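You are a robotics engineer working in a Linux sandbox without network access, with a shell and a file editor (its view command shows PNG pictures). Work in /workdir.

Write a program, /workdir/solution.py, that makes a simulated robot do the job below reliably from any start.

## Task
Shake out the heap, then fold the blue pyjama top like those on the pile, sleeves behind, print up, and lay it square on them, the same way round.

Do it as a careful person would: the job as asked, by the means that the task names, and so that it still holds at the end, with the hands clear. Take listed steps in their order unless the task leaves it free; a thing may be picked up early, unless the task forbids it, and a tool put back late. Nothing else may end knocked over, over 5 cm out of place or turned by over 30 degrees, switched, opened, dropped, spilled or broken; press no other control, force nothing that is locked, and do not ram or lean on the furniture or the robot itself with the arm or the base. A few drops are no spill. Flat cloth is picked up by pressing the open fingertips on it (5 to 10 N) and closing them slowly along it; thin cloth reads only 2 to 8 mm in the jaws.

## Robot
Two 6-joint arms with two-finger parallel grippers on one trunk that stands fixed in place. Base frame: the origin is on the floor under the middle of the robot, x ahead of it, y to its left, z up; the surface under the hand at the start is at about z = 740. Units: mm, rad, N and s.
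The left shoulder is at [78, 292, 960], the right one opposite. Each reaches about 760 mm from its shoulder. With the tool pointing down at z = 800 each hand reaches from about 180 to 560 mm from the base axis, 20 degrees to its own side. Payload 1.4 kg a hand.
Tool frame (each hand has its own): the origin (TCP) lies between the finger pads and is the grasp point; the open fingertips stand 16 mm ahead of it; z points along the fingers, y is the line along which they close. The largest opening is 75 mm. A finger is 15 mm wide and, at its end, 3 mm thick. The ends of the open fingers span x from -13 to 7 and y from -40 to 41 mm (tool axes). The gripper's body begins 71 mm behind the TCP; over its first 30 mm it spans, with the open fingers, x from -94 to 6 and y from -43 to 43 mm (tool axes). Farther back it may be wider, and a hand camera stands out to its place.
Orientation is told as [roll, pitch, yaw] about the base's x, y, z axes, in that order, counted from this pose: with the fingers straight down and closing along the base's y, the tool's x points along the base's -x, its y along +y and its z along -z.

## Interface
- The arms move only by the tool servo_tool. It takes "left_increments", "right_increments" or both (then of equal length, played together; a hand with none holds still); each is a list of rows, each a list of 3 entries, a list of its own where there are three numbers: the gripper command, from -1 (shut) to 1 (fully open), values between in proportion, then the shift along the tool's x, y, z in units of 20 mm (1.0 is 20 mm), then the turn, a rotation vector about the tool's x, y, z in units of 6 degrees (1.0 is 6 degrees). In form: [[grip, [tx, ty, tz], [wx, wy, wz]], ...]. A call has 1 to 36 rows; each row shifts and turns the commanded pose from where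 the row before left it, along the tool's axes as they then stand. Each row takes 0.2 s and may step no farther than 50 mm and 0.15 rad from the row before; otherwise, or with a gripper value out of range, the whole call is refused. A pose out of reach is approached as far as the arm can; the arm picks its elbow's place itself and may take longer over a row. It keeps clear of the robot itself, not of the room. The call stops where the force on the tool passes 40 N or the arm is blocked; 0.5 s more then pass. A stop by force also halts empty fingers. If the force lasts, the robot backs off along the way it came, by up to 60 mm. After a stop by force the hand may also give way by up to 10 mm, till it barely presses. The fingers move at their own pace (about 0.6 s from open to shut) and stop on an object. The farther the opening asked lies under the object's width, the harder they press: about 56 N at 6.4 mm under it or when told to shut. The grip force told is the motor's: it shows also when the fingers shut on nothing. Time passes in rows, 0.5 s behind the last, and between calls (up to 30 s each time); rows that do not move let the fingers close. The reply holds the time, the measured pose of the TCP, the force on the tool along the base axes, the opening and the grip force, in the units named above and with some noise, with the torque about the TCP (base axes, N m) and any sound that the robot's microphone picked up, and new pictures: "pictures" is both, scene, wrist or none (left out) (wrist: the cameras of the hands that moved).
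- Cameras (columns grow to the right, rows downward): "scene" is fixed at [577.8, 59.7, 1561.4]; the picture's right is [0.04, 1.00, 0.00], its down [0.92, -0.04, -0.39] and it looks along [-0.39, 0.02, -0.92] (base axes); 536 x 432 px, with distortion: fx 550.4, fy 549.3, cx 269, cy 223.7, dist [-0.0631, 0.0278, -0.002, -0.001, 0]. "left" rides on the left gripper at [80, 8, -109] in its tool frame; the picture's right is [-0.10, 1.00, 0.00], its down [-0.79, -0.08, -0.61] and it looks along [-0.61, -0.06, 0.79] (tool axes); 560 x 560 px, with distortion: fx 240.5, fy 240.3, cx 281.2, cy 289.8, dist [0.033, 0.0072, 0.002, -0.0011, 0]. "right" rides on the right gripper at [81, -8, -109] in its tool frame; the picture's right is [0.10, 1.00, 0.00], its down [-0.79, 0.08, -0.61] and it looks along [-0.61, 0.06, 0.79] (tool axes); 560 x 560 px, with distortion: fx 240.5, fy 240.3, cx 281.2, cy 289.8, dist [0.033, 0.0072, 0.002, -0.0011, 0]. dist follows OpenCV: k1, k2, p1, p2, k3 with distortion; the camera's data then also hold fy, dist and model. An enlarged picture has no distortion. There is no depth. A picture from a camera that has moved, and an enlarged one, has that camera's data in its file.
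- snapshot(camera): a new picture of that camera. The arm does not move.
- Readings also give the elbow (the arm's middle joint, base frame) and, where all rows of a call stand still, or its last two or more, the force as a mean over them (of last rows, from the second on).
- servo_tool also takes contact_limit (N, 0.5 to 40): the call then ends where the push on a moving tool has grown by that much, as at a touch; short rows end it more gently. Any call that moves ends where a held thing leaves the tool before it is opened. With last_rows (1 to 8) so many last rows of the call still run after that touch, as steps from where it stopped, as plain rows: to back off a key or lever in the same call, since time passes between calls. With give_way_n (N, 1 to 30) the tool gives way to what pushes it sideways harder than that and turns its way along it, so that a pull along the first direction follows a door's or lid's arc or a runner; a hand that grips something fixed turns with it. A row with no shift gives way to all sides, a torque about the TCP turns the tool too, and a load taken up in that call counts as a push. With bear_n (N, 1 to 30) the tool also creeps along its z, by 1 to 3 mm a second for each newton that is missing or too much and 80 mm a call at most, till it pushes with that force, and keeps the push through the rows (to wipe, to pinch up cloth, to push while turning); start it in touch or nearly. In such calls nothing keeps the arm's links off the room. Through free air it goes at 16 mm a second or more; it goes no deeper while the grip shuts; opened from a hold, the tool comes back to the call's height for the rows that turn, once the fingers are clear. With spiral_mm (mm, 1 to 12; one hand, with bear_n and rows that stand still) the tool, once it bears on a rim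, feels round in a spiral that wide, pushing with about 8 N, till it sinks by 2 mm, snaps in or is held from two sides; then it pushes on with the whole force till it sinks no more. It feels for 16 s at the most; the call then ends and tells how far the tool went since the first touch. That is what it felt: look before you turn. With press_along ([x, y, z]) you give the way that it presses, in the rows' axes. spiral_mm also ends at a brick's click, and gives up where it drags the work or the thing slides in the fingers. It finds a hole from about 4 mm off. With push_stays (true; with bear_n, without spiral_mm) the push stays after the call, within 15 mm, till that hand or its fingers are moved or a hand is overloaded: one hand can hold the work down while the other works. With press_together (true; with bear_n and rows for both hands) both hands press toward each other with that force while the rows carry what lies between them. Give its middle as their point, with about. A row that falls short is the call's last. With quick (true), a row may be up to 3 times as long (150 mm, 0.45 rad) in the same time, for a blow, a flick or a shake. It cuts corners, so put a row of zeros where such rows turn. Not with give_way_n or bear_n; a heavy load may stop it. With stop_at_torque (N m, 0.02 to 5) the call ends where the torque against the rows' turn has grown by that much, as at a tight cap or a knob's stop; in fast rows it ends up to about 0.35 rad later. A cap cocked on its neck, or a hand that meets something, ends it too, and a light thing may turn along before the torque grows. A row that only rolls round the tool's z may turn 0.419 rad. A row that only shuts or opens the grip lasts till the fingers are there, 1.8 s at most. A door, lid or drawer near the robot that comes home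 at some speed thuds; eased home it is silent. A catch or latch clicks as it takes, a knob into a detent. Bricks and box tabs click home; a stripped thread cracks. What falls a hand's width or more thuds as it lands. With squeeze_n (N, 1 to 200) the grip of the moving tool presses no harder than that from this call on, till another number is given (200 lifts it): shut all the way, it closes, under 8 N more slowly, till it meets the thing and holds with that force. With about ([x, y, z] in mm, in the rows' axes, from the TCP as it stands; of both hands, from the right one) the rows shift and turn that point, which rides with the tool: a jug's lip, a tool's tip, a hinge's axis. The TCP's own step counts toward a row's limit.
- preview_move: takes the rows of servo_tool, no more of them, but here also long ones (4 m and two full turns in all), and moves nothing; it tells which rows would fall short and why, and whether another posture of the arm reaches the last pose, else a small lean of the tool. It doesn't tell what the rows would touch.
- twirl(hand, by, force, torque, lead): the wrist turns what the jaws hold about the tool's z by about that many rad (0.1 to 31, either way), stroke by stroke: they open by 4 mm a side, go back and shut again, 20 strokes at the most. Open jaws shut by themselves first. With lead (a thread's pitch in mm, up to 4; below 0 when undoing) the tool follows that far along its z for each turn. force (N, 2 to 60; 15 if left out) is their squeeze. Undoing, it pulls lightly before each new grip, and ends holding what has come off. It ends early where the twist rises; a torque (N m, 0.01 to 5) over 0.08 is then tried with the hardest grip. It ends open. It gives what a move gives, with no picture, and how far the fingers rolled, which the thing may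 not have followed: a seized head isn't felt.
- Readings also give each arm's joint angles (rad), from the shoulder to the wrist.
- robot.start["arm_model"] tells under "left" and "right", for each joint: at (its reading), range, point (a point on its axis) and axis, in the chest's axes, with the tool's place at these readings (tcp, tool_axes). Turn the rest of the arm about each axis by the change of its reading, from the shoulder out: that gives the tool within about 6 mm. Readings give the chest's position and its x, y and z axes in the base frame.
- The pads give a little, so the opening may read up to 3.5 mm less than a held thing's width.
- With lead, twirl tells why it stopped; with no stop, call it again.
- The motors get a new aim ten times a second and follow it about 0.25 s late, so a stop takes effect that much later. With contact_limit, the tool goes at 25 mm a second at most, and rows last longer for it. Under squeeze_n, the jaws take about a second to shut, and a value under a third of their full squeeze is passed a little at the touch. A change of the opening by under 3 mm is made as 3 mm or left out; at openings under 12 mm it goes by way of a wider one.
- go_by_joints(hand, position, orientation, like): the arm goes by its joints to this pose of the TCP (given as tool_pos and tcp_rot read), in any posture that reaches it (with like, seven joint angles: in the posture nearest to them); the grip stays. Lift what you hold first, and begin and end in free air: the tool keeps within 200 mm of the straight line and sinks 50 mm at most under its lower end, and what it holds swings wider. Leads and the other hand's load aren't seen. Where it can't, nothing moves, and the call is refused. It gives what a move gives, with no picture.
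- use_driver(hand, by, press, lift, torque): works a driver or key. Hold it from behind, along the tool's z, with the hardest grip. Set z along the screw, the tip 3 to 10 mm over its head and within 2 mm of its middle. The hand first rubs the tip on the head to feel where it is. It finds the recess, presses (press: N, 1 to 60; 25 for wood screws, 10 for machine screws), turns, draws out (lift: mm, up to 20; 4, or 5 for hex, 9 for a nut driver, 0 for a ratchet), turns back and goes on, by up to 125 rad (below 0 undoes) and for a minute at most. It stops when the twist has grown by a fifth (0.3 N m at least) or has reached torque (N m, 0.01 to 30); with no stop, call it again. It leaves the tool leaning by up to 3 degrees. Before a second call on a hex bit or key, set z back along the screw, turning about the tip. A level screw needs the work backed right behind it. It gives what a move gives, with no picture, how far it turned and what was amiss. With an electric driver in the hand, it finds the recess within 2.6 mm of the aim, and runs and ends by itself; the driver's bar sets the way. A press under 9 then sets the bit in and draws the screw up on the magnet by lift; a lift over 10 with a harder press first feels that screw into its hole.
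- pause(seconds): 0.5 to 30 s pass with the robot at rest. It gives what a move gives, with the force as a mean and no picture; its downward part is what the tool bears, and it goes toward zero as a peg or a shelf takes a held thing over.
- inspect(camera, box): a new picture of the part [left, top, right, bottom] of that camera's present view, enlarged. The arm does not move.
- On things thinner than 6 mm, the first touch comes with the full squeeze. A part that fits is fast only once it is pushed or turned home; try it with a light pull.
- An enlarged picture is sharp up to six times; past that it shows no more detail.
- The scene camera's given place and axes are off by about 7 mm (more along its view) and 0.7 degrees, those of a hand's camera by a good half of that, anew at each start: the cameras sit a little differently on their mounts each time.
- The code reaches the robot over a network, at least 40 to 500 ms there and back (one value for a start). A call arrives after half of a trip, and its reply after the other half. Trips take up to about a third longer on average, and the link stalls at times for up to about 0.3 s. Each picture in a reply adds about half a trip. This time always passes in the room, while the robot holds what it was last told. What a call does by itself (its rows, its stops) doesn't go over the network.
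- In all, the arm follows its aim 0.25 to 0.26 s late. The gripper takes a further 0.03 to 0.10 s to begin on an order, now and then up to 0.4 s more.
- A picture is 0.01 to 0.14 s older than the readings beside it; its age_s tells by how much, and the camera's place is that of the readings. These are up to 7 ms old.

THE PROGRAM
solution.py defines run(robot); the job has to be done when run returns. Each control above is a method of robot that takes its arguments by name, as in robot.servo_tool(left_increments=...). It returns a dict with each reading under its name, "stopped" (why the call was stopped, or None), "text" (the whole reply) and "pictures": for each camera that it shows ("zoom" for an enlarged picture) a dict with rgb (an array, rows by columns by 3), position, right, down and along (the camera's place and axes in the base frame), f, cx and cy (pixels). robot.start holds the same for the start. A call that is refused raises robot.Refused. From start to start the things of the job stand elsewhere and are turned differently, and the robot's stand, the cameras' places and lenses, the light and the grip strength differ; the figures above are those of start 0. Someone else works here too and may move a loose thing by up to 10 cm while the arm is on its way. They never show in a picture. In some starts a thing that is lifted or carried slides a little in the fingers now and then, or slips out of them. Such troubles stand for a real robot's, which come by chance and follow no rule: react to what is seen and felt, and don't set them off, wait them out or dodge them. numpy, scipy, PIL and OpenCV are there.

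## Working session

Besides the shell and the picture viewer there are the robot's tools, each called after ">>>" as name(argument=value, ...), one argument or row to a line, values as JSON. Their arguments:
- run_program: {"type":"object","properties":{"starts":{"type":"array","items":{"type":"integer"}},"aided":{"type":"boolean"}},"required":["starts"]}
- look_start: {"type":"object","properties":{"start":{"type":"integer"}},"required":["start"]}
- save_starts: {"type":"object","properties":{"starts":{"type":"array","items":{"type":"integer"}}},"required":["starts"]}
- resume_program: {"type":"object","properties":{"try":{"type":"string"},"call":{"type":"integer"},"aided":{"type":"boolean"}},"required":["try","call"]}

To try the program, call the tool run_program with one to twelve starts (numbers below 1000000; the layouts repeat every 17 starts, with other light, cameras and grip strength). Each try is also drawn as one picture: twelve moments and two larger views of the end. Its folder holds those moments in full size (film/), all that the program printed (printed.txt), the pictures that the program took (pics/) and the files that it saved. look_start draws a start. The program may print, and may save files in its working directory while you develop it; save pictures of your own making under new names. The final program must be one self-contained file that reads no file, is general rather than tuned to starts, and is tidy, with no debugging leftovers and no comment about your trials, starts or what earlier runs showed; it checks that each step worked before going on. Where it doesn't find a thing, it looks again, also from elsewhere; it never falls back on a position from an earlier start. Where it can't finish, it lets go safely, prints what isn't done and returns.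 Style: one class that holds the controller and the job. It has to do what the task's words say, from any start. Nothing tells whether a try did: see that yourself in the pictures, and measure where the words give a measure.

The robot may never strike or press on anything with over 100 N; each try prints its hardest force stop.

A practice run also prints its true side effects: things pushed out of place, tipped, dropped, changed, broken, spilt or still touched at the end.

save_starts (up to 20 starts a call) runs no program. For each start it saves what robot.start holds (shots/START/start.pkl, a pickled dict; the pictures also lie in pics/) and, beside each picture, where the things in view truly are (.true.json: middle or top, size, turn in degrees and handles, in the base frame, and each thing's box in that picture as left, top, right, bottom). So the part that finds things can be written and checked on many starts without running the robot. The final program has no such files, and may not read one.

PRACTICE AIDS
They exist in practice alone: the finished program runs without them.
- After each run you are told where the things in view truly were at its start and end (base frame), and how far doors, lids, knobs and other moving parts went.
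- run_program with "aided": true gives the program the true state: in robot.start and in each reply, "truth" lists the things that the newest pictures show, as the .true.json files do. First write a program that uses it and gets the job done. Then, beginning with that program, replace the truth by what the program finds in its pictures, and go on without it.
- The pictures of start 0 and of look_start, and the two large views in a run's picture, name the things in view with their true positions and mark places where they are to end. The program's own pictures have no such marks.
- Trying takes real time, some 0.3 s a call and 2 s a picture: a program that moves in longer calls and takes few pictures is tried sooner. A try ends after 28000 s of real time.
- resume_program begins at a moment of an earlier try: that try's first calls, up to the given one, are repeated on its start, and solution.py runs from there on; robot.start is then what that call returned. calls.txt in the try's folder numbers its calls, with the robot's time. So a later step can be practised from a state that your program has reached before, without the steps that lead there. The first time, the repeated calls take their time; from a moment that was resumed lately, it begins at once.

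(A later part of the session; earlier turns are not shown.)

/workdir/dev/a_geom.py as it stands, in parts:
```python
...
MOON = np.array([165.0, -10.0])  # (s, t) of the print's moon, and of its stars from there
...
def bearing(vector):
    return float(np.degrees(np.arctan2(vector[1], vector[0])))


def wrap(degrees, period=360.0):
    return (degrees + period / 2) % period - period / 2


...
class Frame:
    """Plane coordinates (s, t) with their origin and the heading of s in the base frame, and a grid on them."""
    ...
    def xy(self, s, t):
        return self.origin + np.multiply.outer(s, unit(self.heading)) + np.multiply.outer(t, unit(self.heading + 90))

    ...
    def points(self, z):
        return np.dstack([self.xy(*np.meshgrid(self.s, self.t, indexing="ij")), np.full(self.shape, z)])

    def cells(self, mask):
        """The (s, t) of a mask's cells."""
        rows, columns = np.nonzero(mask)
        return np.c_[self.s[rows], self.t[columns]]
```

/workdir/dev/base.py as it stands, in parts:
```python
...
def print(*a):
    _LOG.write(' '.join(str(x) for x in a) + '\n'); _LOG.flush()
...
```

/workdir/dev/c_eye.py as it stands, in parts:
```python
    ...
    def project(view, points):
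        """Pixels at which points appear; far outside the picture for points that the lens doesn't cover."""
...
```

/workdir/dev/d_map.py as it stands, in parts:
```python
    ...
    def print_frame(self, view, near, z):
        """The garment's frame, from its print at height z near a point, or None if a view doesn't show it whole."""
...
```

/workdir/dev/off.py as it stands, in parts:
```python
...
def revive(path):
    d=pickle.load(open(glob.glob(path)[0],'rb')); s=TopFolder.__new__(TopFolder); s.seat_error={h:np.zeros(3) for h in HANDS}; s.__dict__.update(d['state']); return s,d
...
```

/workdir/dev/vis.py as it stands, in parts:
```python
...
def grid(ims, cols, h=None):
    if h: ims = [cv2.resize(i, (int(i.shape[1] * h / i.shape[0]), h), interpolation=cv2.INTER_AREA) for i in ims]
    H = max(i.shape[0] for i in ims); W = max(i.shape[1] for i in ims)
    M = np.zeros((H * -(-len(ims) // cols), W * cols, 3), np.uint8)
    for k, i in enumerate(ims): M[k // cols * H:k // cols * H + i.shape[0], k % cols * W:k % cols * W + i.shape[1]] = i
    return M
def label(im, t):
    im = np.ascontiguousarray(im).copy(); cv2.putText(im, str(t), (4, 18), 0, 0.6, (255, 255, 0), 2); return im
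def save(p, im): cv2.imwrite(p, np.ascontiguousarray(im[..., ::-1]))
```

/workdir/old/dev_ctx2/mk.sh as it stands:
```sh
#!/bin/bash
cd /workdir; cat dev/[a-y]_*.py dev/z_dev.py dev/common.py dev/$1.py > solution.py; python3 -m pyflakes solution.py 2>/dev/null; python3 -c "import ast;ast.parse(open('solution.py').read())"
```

View /workdir/tmp/a.png

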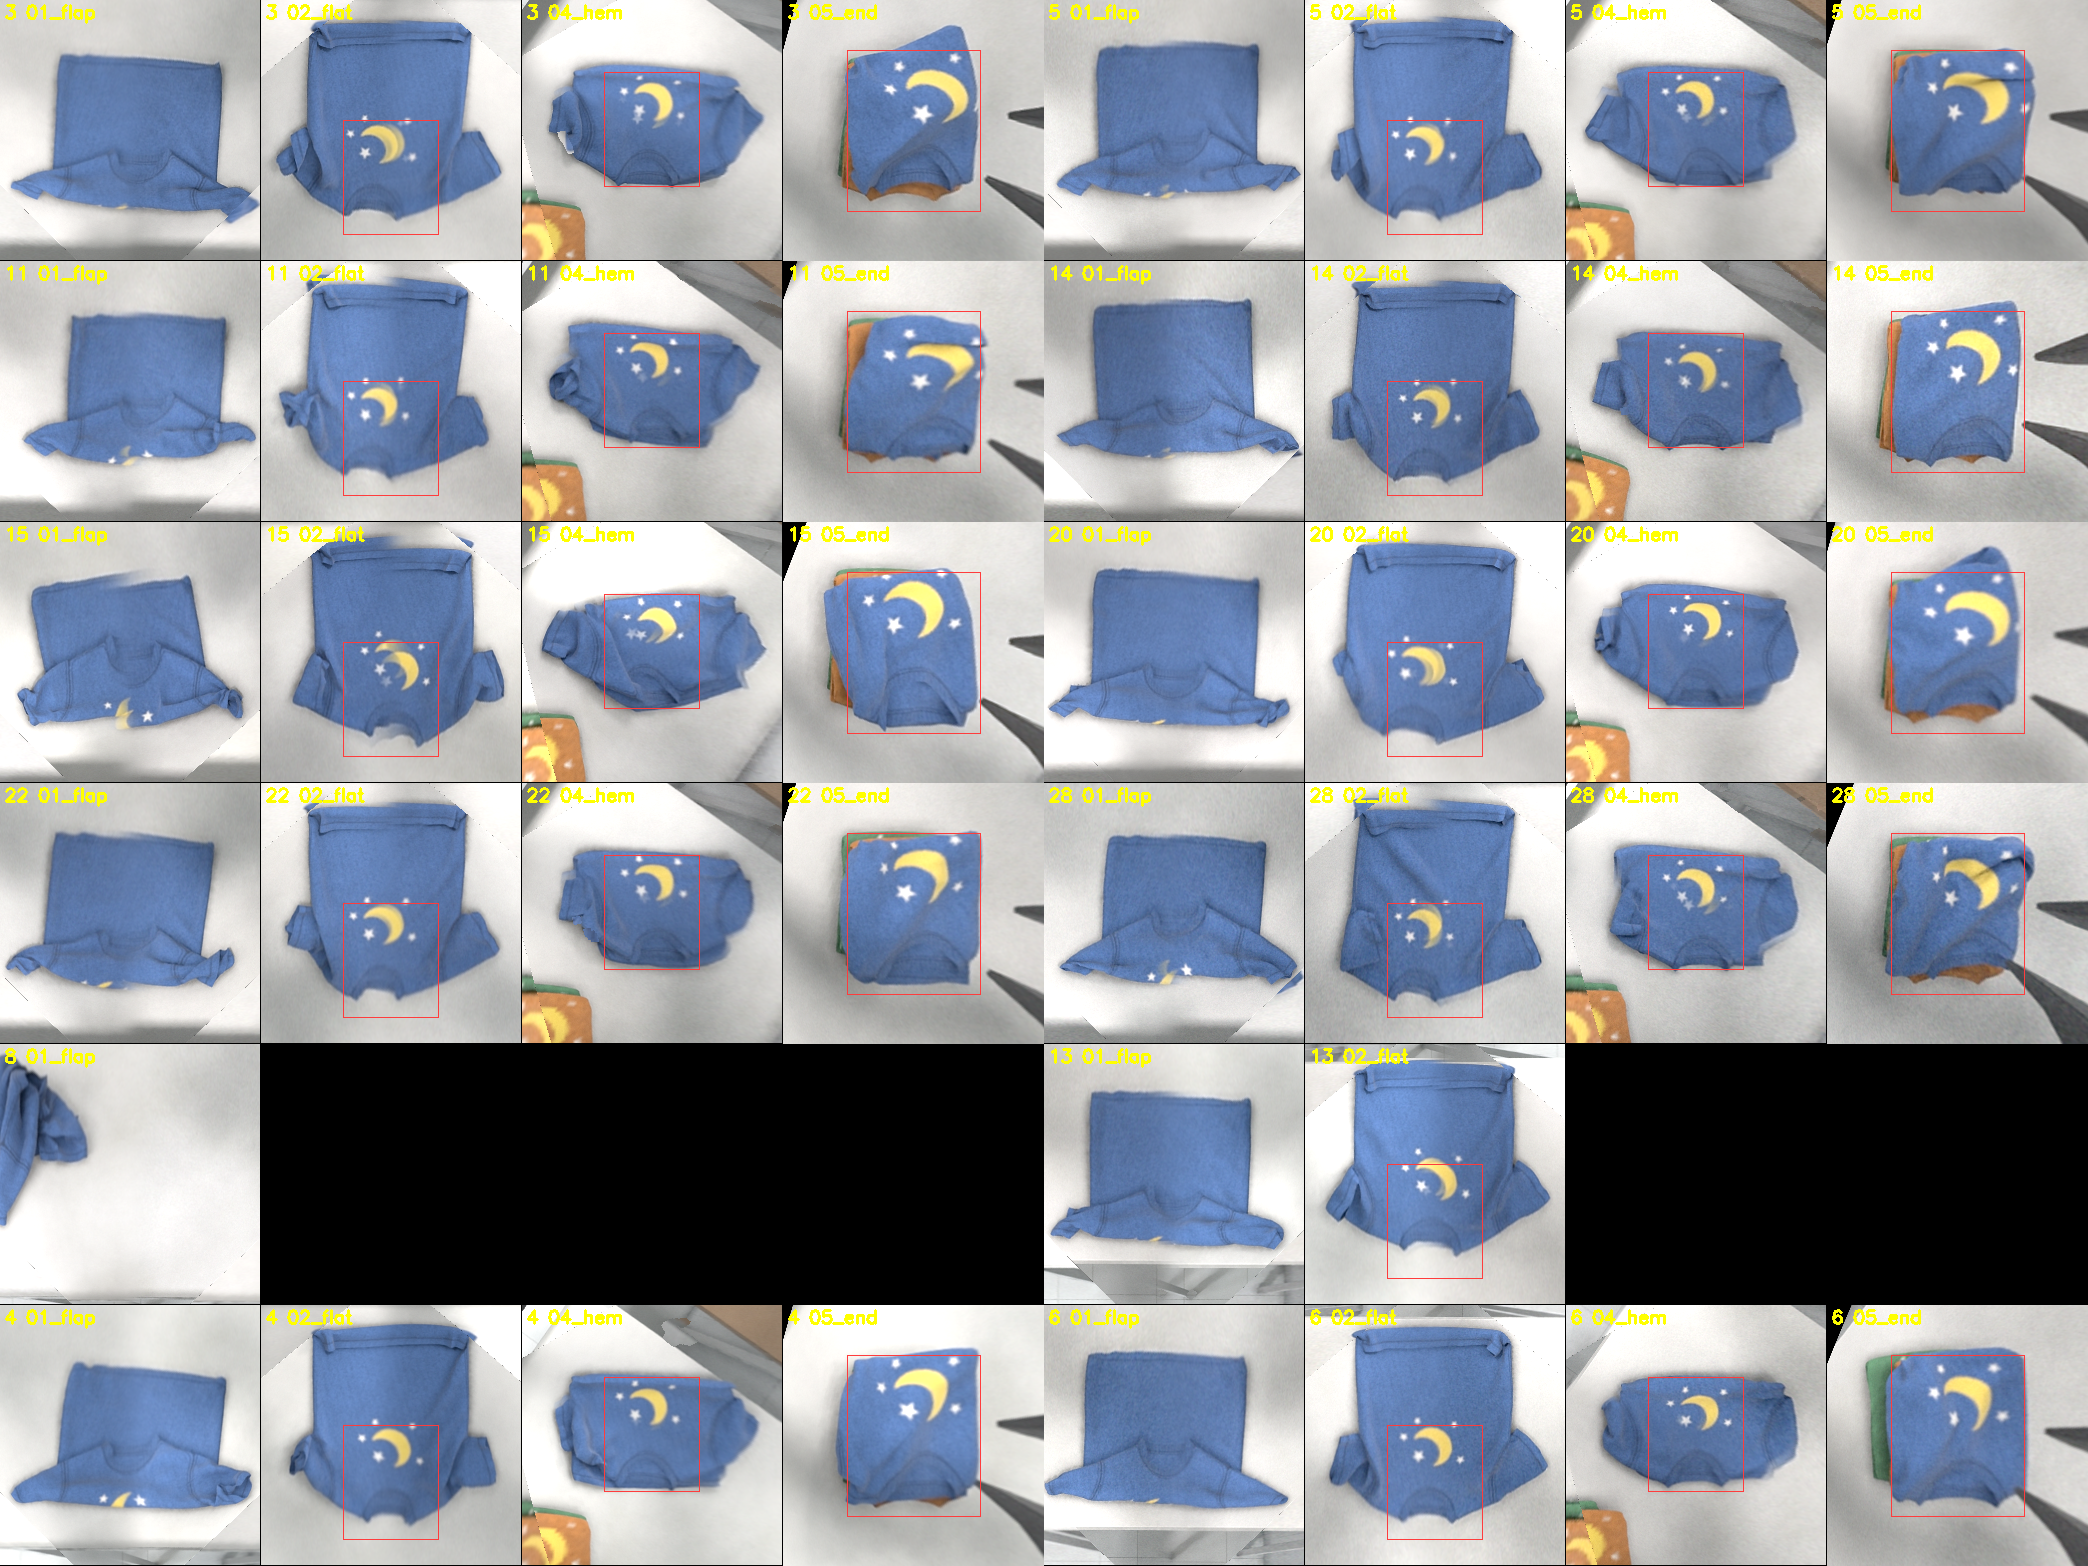

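```bash
cd /workdir; export OMP_NUM_THREADS=1; for k in 3 5 11 14 15 20 22 28 13 4 6; do grep -E "^FLAT" runs/023_start$k/log.txt | tr -d ',()' | sed 's/array//;s/\. / /g;s/  */ /g'; done; sed -n '/^FLAT/,/^width/p' runs/023_start3/log.txt | cut -c1-200; tail -7 runs/023_start13/log.txt | cut -c1-200
cat > tmp/v.py <<'E'
exec(open('/workdir/dev/off.py').read())
ims=[]
for k in (3,5,13):
    d=f'runs/023_start{k}/pics/'; fs=sorted(glob.glob(d+'*_right.png')); fl=sorted(glob.glob(d+'*_left.png'))
    for f in [fl[8],fs[8]]+([fl[-1],fs[-2]] if k!=13 else []):
        ims.append(label(cv2.imread(f)[:420,:,::-1],f[9:]))
save('tmp/a.png',grid(ims,4))
E
python3 tmp/v.py
```

```text
FLAT heading 176 top 10.0 end 399.0 neck [25 8.] [[371 -145] [359 135] [105 194] [114 -230]] sides [[-147 149] [-148 150] [-147 151] [-148 149]]
FLAT heading 175 top 11.0 end 399.0 neck [21 9.] [[362 -138] [352 132] [101 185] [113 -219]] sides [[-151 145] [-151 149] [-154 152] [-155 153]]
FLAT heading 174 top 16.0 end 392.0 neck [28 -2.] [[371 -148] [361 111] [138 175] [99 -227]] sides [[-148 146] [-150 148] [-155 148] [-155 148]]
FLAT heading 176 top 11.0 end 396.0 neck [14 -3.] [[364 -142] [354 140] [88 172] [106 -218]] sides [[-151 159] [-152 158] [-153 156] [-153 155]]
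FLAT heading -179 top 17.0 end 387.0 neck [23 4.] [[348 -127] [346 135] [76 154] [98 -199]] sides [[-144 153] [-141 154] [-146 157] [-149 157]]
FLAT heading 173 top 12.0 end 402.0 neck [24 5.] [[367 -128] [347 122] [157 132] [116 -233]] sides [[-146 156] [-143 154] [-147 154] [-146 155]]
FLAT heading 177 top 11.0 end 390.0 neck [25 18.] [[352 -136] [350 137] [129 180] [108 -222]] sides [[-146 146] [-146 150] [-150 154] [-152 155]]
FLAT heading 171 top 11.0 end 393.0 neck [ 23 -12.] [[374 -140] [337 129] [94 66] [114 -250]] sides [[-155 152] [-152 154] [-149 156] [-146 157]]
FLAT heading 180 top 17.0 end 386.0 neck [33 11.] [[351 -130] [349 139] [105 196] [134 -208]] sides [[-148 153] [-148 155] [-148 159] [-150 157]]
FLAT heading 179 top 12.0 end 401.0 neck [34 -8.] [[372 -145] [366 132] [137 189] [102 -203]] sides [[-148 153] [-153 154] [-151 152] [-150 153]]
FLAT heading 178 top 8.0 end 395.0 neck [20 5.] [[351 -119] [352 143] [91 192] [130 -216]] sides [[-153 150] [-154 154] [-152 157] [-151 159]]
FLAT heading 176 top 10.0 end 399.0 neck (array([25.,  8.]), [[371, -145], [359, 135], [105, 194], [114, -230]]) sides [[-147, 149], [-148, 150], [-147, 151], [-148, 149]]
mid {'left': (217, np.float64(-128.65061741512065)), 'right': (217, np.float64(130.6997698282152))}
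mid tilt/closing {'left': [(7, 0)], 'right': [(7, 172)]} gap 87
t 84.2 real 449  | l [481 110 829] e[-4  1  7] F[-7  3 -1] g35.7 | r [ 462 -158  829] e[ 1 -1  2] F[-2 -1  1] g35.7
shift left [ 2. 11.] [2.  7.5] 0.98
shift right [0. 0.] [0. 0.] 1.0
t 86.7 real 452  | l [483 120 781] e[ 1 -1  9] F[0 0 1] g35.7 | r [ 462 -160  781] e[1 1 8] F[0 1 3] g35.7
t 88.3 real 458  | l [482 120 747] e[ 2 -1 12] F[-1  0  3] g35.7 | r [ 461 -160  747] e[ 1  1 10] F[0 0 4] g35.7
t 94.5 real 507  | l [482 120 736] e[ 4 -1 22] F[-1  0  8] g2.7 | r [ 461 -160  738] e[ 4  1 18] F[0 1 8] g3.0
held {'left': array([2. , 7.5]), 'right': array([0., 0.])}
t 97.4 real 531  | l [ 475  117 1046] e[ -1  -1 -11] F[-4  2 -6] g2.7 | r [ 456 -164 1046] e[  6   2 -10] F[ 1  0 -3] g3.0
t 98.6 real 538  | l [ 475  117 1046] e[-3 -1  0] F[-5  3 -4] g2.7 | r [ 456 -164 1046] e[ 2  3 -1] F[-4 -3 -4] g3.0
width 269.35038724333583 265.38052291196396
shift left [3. 5.] [2.9 3.3] 0.96
shift right [ -2. -10.] [-2.  -6.7] 0.98
t 82.1 real 451  | l [458 132 781] e[ 3 -3  8] F[ 0 -1  1] g27.8 | r [ 451 -156  781] e[1 0 6] F[-1  0  1] g28.1
t 83.6 real 456  | l [456 134 747] e[ 3 -1 10] F[1 0 4] g27.8 | r [ 451 -156  747] e[ 3  0 10] F[-1  0  5] g28.1
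t 89.7 real 499  | l [456 134 737] e[ 4 -2 19] F[-2  0  8] g1.6 | r [ 451 -156  738] e[ 3  1 18] F[-1  0  8] g0.0
held {'left': array([2.9, 3.3])}
EXC AssertionError() [('run', 960), ('planK', 939)]
```

View /workdir/tmp/a.png

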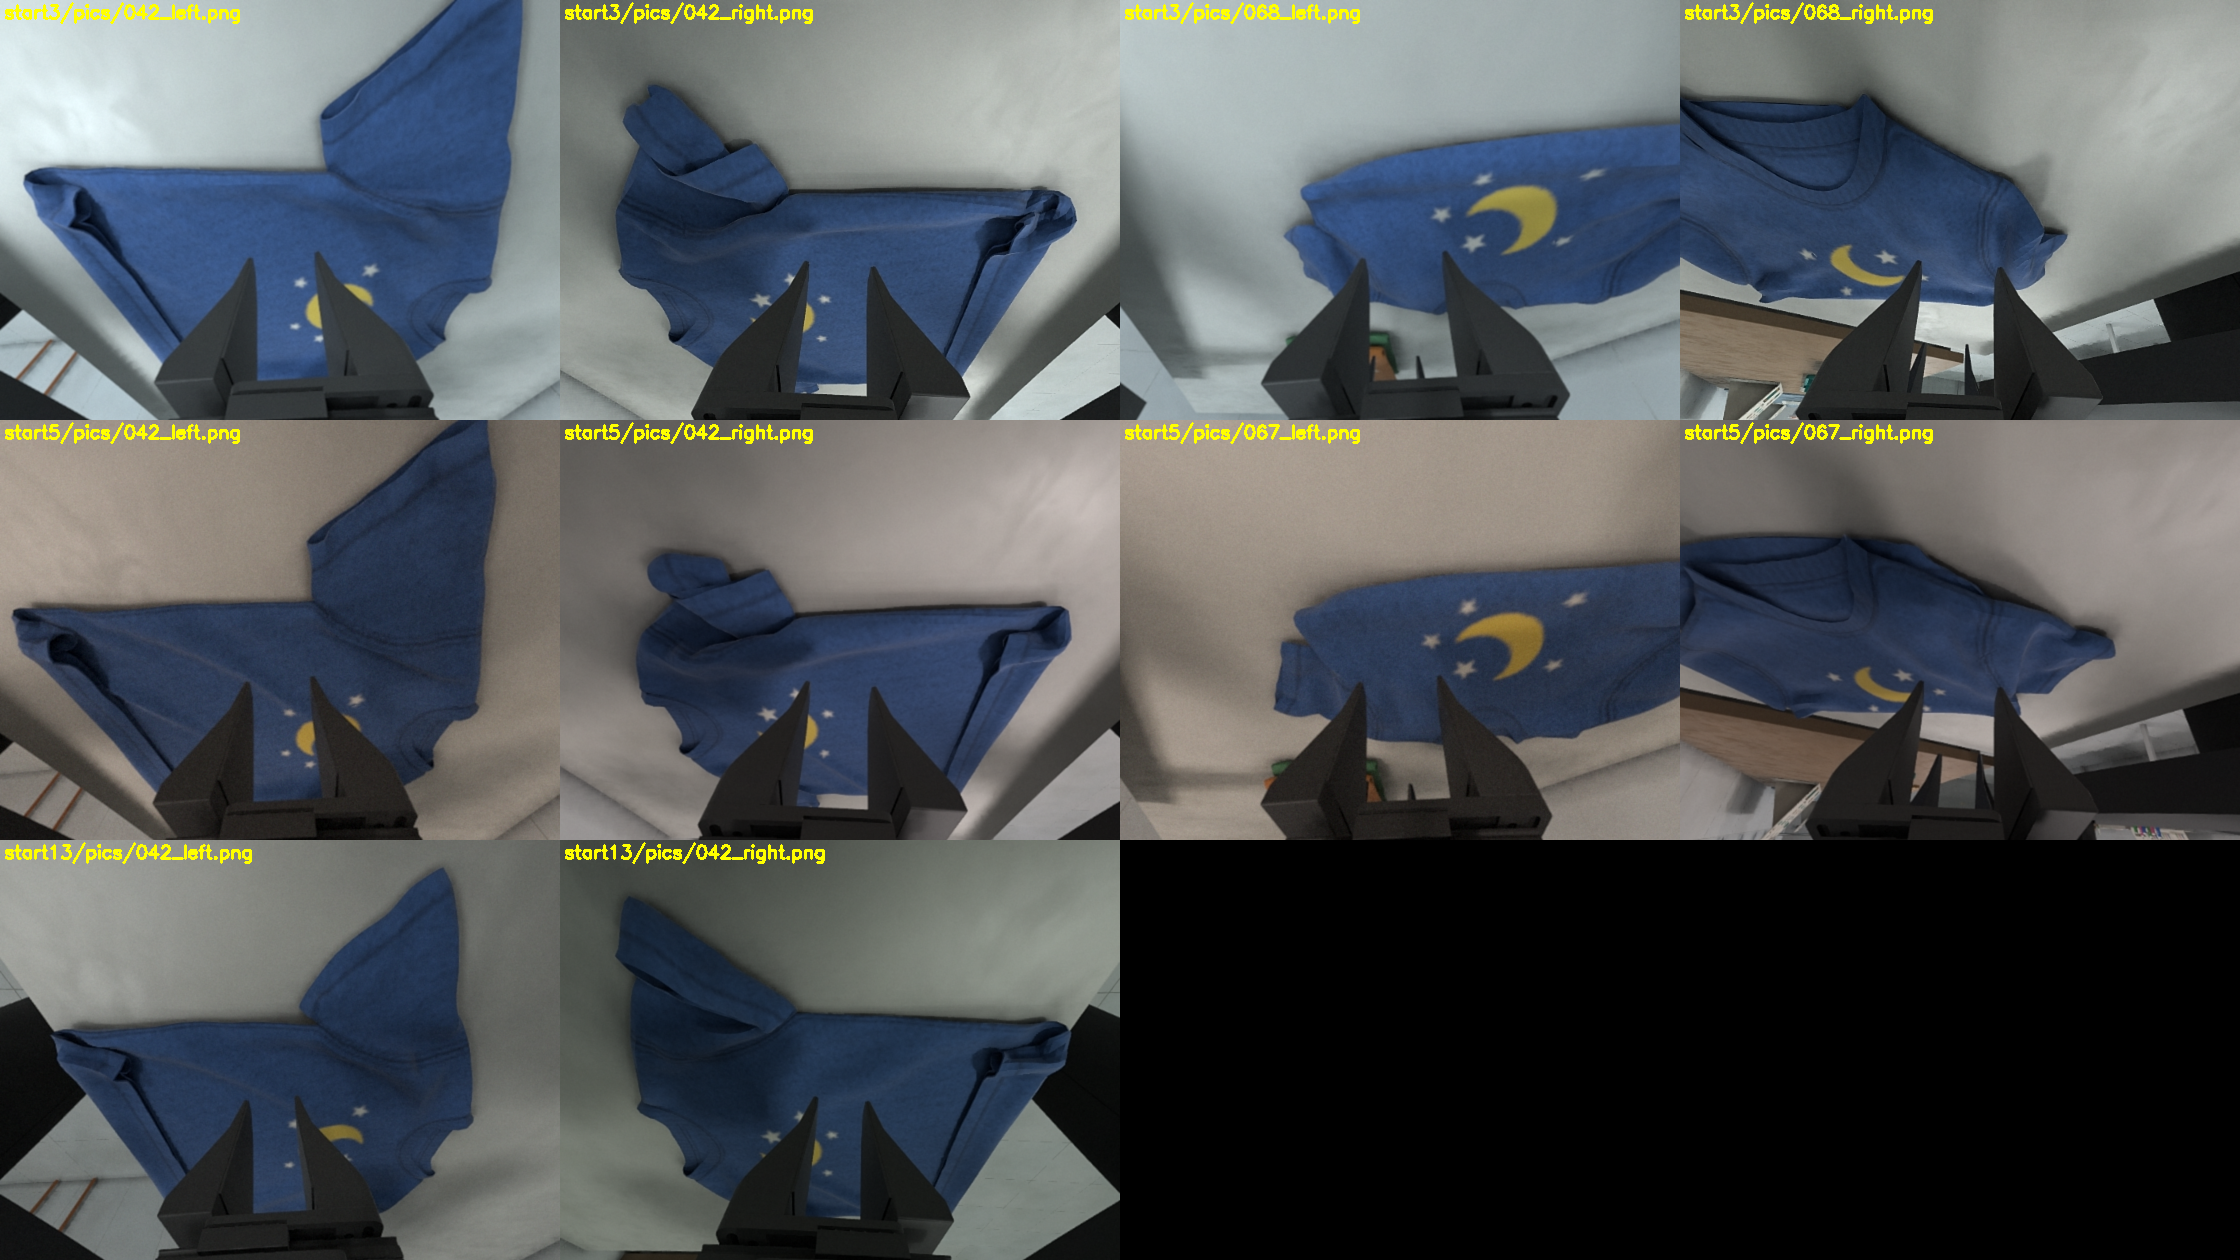

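```bash
cd /workdir; export OMP_NUM_THREADS=1
cat > tmp/v.py <<'E'
exec(open('/workdir/dev/off.py').read())
acc=0;n=0;rot=[]
for k in (3,5,11,14,15,20,22,28,13,4,6):
    s,d=revive(f'runs/023_start{k}/*_flat.pkl'); F=Frame(*d['frame']); t=[t for t in d['truth'] if 'blue' in t['name']][0]; oc=np.array(t['own_corners'])[:,:2]; nk=np.array(t['neck'])[:2]
    for v in d['views']:
        P=s.print_frame(v,F.xy(165,0),746)
        if not P: continue
        G=Frame(P.xy(*MOON),P.heading,(-90,90),(-90,90),0.5); r,g,b=cv2.remap(v['rgb'],*s.project(v,G.points(746)),cv2.INTER_LINEAR).transpose(2,0,1)
        acc=acc+(r>b);n+=1
    rot.append((wrap(bearing(oc[1]-oc[0])-90-P.heading),wrap(bearing(oc[:2].mean(0)-nk)-P.heading)))
print(np.array(rot).T, np.mean(rot,0))
m=acc/n; lab,c=ndimage.label(m>.4)
for i in range(1,c+1): C=G.cells(lab==i); print(C.mean(0),np.sqrt(len(C)*.25/np.pi))
big=lab==1+np.argmax(np.bincount(lab.ravel())[1:]); S,T=np.meshgrid(G.s,G.t,indexing='ij')
sg=lambda x:1/(1+np.exp(-x))
f=lambda x:sg(x[2]-np.hypot(S-x[0],T-x[1]))*sg(np.hypot(S-x[3],T-x[4])-x[5])
x=least_squares(lambda x:(f(x)-big).ravel(),[-8,8,42,-20,25,35]).x; print(x)
save('tmp/a.png',(np.dstack([m,f(x),m])*255).astype(np.uint8))
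E
python3 tmp/v.py
```

```text
[[ 2.3  2.1  2.3  2.1  0.5  4.3  0.4  8.2  0.4  1.  -0.2]
 [-2.4 -2.  -2.8  0.4  0.1 -1.6 -3.2  1.6 -1.1 -0.   1.2]] [ 2.1 -0.9]
[ 0.4 -0.4] 28.750151250867507
[-26.4  35.7] 2.849017742606504
[ -8.8  11.2  39.8 -24.1  30.3  33.1]
```

```bash
cd /workdir; ls; ls dev; wc -l dev/*.py; cat dev/mk.sh; cat dev/a_geom.py
```

```text
dev
log.txt
old
pics
runs
shots
solution.py
start0
tmp
a_geom.py
b_arm.py
base.py
c_eye.py
common.py
common2.py
d_map.py
e_hand.py
exp1.py
exp2.py
exp3.py
exp4.py
exp5.py
exp6.py
exp7.py
exp8.py
exp9.py
exp_probe.py
exp_probe2.py
exp_survey.py
fake.py
fitcal.py
fitcal2.py
fitcal3.py
fitgap.py
g_pile.py
kin.py
manh.py
mk.sh
off.py
probe3.py
push1.py
sfm.py
show.py
st.py
stage.py
vis.py
z_dev.py
   181 dev/a_geom.py
   176 dev/b_arm.py
   189 dev/base.py
   164 dev/c_eye.py
    13 dev/common.py
    37 dev/common2.py
    77 dev/d_map.py
   103 dev/e_hand.py
    53 dev/exp1.py
   107 dev/exp2.py
   109 dev/exp3.py
   139 dev/exp4.py
   131 dev/exp5.py
   109 dev/exp6.py
   152 dev/exp7.py
    92 dev/exp8.py
   113 dev/exp9.py
    27 dev/exp_probe.py
    29 dev/exp_probe2.py
     7 dev/exp_survey.py
    42 dev/fake.py
    54 dev/fitcal.py
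    26 dev/fitcal2.py
    45 dev/fitcal3.py
    41 dev/fitgap.py
    91 dev/g_pile.py
    48 dev/kin.py
    58 dev/manh.py
    20 dev/off.py
    31 dev/probe3.py
    24 dev/push1.py
    38 dev/sfm.py
     9 dev/show.py
    20 dev/st.py
    19 dev/stage.py
    30 dev/vis.py
    21 dev/z_dev.py
  2625 total
#!/bin/bash
cd /workdir; cat dev/[a-y]_*.py dev/z_dev.py dev/common.py dev/common2.py dev/$1.py > solution.py; python3 -c "import ast;ast.parse(open('solution.py').read())"
"""Shakes out a crumpled pyjama top, folds it and lays it on the pile of folded ones.

Units are mm, degrees and N, in the robot's base frame. A pose is (position, rotation matrix) of a
hand's TCP. On the garment, s runs from the collar to the hem and t across it from its middle.
"""
import itertools

import cv2
import numpy as np
from scipy import ndimage
from scipy.optimize import least_squares
from scipy.spatial.transform import Rotation

HANDS = ("left", "right")
TABLE_Z = 740.0
PILE_Z = 782.0
PILE_HALF = np.array([114.5, 94.5])
MOON = np.array([165.0, -10.0])  # (s, t) of the print's moon, and of its stars from there
STARS = np.array([[-27.0, 37.0], [-32.0, -46.0], [10.0, 67.0], [38.0, -31.0], [42.0, 41.0]])
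UP = np.array([0.0, 0.0, 1.0])
FINGERS_DOWN = np.diag([-1.0, 1.0, -1.0])
FINGERTIPS = np.array([-3.0, 0.0, 16.0])
OPEN_TIP = np.array([5.1, 39.6, 16.0])
WRIST_TO_TCP = np.array([44.0, 0.0, 166.3])
ARM_BASE = {"left": np.array([60.0, 300.0, 960.0]), "right": np.array([60.0, -300.0, 960.0])}
SHOULDER, UPPER_ARM, FOREARM, FOREARM_BEND, WRIST = 20.0, 264.0, 252.24, 0.24018, 73.9
JOINT_MIN = np.array([-2.58, -1.535, 0.6, -1.535, 0.035, -2.059])
JOINT_MAX = np.array([2.58, 2.059, 3.054, 1.535, 3.106, 2.059])
ARM_STIFFNESS = 65000.0  # N/mm downward, times the square of the reach
PLATFORM = np.array([262.0, 494.0, 935.0])
# Spheres that wrap an arm: link (upper arm, forearm, wrist, tool), x and z on it, radius, and how far the centre
# stays from the platform and from the table.
SPHERE_LINK, SPHERE_X, SPHERE_Z, SPHERE_RADIUS, PLATFORM_GAP, TABLE_GAP = np.array([
    [0, 190, 0, 40, 0, 0], [0, 266, 0, 55, 0, 0], [1, 68, 43, 52, 50, 50], [1, 122, 34, 38, 50, 50],
    [1, 184, 12, 33, 45, 50], [1, 256, 0, 42, 50, 60], [2, 0, -78, 38, 22, 60], [2, 50, -82, 35, 22, 40],
    [2, 90, -88, 29, 22, 40], [3, -44, -130, 42, 22, 60], [3, -44, -90, 52, 22, 55], [3, -28, -55, 42, 22, 38],
    [3, -10, -25, 26, 22, 15], [3, 0, 0, 20, 22, -99], [3, 25, -115, 18, 22, 25], [3, 80, -109, 22, 22, 26]]).T


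def turn(axis, degrees):
    """Rotation matrix about the x (0), y (1) or z (2) axis."""
    c, s = np.cos(np.radians(degrees)), np.sin(np.radians(degrees))
    i, j = (axis + 1) % 3, (axis + 2) % 3
    matrix = np.eye(3)
    matrix[i, i], matrix[i, j], matrix[j, i], matrix[j, j] = c, -s, s, c
    return matrix


def from_rotvec(vector):
    return Rotation.from_rotvec(vector).as_matrix()


def to_rotvec(matrix):
    return Rotation.from_matrix(matrix).as_rotvec()


def unit(degrees):
    return np.array([np.cos(np.radians(degrees)), np.sin(np.radians(degrees))])


def bearing(vector):
    return float(np.degrees(np.arctan2(vector[1], vector[0])))


def wrap(degrees, period=360.0):
    return (degrees + period / 2) % period - period / 2


def at_height(xy, z):
    return np.array([xy[0], xy[1], z], float)


def attitude(heading, tilt, spin=0.0):
    """Fingers that lean by tilt toward the heading; at no spin they close across the heading."""
    return turn(2, heading) @ turn(1, -tilt) @ turn(2, spin) @ FINGERS_DOWN


def joints_for(hand, pose):
    """Joint angles (rad) that give a pose; where the arm is too short, the elbow's lies far beyond its range."""
    position, rotation = pose[:2]
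    wrist = position - rotation @ WRIST_TO_TCP - ARM_BASE[hand]
    pan = np.arctan2(wrist[1], wrist[0])
    into_plane = turn(2, -np.degrees(pan))
    fingers, wrist = into_plane @ rotation[:, 2], into_plane @ wrist
    side, pitch = np.arcsin(np.clip(fingers[1], -1, 1)), np.arctan2(fingers[0], -fingers[2])
    u, v = wrist[0] - SHOULDER - WRIST * np.sin(pitch), wrist[2] + WRIST * np.cos(pitch)
    span = np.hypot(u, v)
    cosine = (UPPER_ARM ** 2 + span ** 2 - FOREARM ** 2) / (2 * UPPER_ARM * span)
    upper = np.arctan2(v, u) + np.arccos(np.clip(cosine, -1, 1))
    fore = np.arctan2(v - UPPER_ARM * np.sin(upper), u - UPPER_ARM * np.cos(upper)) - FOREARM_BEND
    lacking = max(span - UPPER_ARM - FOREARM, 0) / 50
    roll = (turn(1, -np.degrees(pitch)) @ turn(0, np.degrees(side))).T @ into_plane @ rotation @ FINGERS_DOWN
    return np.array([pan, np.pi / 2 - upper, upper - fore - lacking, np.pi / 2 + fore - pitch, np.pi / 2 + side,
                     np.arctan2(roll[1, 0], roll[0, 0])])


def pose_for(hand, joints):
    upper = np.pi / 2 - joints[1]
    fore = upper - joints[2] + FOREARM_BEND
    pitch = np.pi - joints[1] - joints[2] - joints[3]
    wrist = np.array([SHOULDER + UPPER_ARM * np.cos(upper) + FOREARM * np.cos(fore) + WRIST * np.sin(pitch), 0.0,
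                      UPPER_ARM * np.sin(upper) + FOREARM * np.sin(fore) - WRIST * np.cos(pitch)])
    pan = turn(2, np.degrees(joints[0]))
    rotation = (pan @ turn(1, -np.degrees(pitch)) @ turn(0, np.degrees(joints[4]) - 90)
                @ turn(2, np.degrees(joints[5])) @ FINGERS_DOWN)
    return ARM_BASE[hand] + pan @ wrist + rotation @ WRIST_TO_TCP, rotation


def spheres(hand, pose, joints):
    """Centres of the spheres that wrap an arm."""
    upper = np.pi / 2 - joints[1]
    slopes = np.exp(1j * np.array([upper, upper - joints[2] + FOREARM_BEND, np.pi - joints[1:4].sum()]))
    starts = SHOULDER + np.cumsum([0, UPPER_ARM * slopes[0], FOREARM * slopes[1]])
    on_arm = SPHERE_LINK < 3
    link = SPHERE_LINK[on_arm]
    flat = starts[link] + slopes[link] * (SPHERE_X + 1j * SPHERE_Z)[on_arm]
    arm = ARM_BASE[hand] + np.array([flat.real * np.cos(joints[0]), flat.real * np.sin(joints[0]), flat.imag]).T
    return np.vstack([arm, pose[0] + np.array([SPHERE_X, SPHERE_Z]).T[~on_arm] @ pose[1][:, ::2].T])


def sphere_gaps(left, right):
    return np.linalg.norm(left[:, None] - right, axis=2) - SPHERE_RADIUS[:, None] - SPHERE_RADIUS


def gap_between(poses):
    """The free space between the two arms at {hand: pose}."""
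    return float(sphere_gaps(*(spheres(hand, poses[hand], joints_for(hand, poses[hand])) for hand in HANDS)).min())


def tips_of(pose):
    return pose[0] + pose[1] @ FINGERTIPS


def on_tips(point, rotation):
    """The pose whose lowest fingertip edge is at a point."""
    return np.array(point, float) - rotation @ FINGERTIPS + UP * 9 * abs(rotation[2, 0]), rotation


def raised(pose, height):
    return pose[0] + UP * height, pose[1]


def backed(pose, distance):
    return pose[0] - distance * pose[1][:, 2], pose[1]


def azimuth(hand, point):
    return bearing(np.asarray(point)[:2] - ARM_BASE[hand][:2])


def radial_pose(hand, radius, azimuth, z, tilt, spin=0.0):
    return at_height(ARM_BASE[hand][:2] + radius * unit(azimuth), z), attitude(azimuth, tilt, spin)


class Unfinished(Exception):
    """The job cannot go on; the message tells why."""


class Frame:
    """Plane coordinates (s, t) with their origin and the heading of s in the base frame, and a grid on them."""

    def __init__(self, origin, heading, s_range=(-400, 400), t_range=(-400, 400), cell=2.0):
        self.origin, self.heading, self.cell = np.array(origin[:2], float), heading, cell
        self.s, self.t = np.arange(*s_range, cell), np.arange(*t_range, cell)
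        self.shape = len(self.s), len(self.t)

    def xy(self, s, t):
        return self.origin + np.multiply.outer(s, unit(self.heading)) + np.multiply.outer(t, unit(self.heading + 90))

    def st(self, xy):
        return (np.asarray(xy)[..., :2] - self.origin) @ np.array([unit(self.heading), unit(self.heading + 90)]).T

    def points(self, z):
        return np.dstack([self.xy(*np.meshgrid(self.s, self.t, indexing="ij")), np.full(self.shape, z)])

    def cells(self, mask):
        """The (s, t) of a mask's cells."""
        return np.c_[self.s[rows], self.t[columns]]
```

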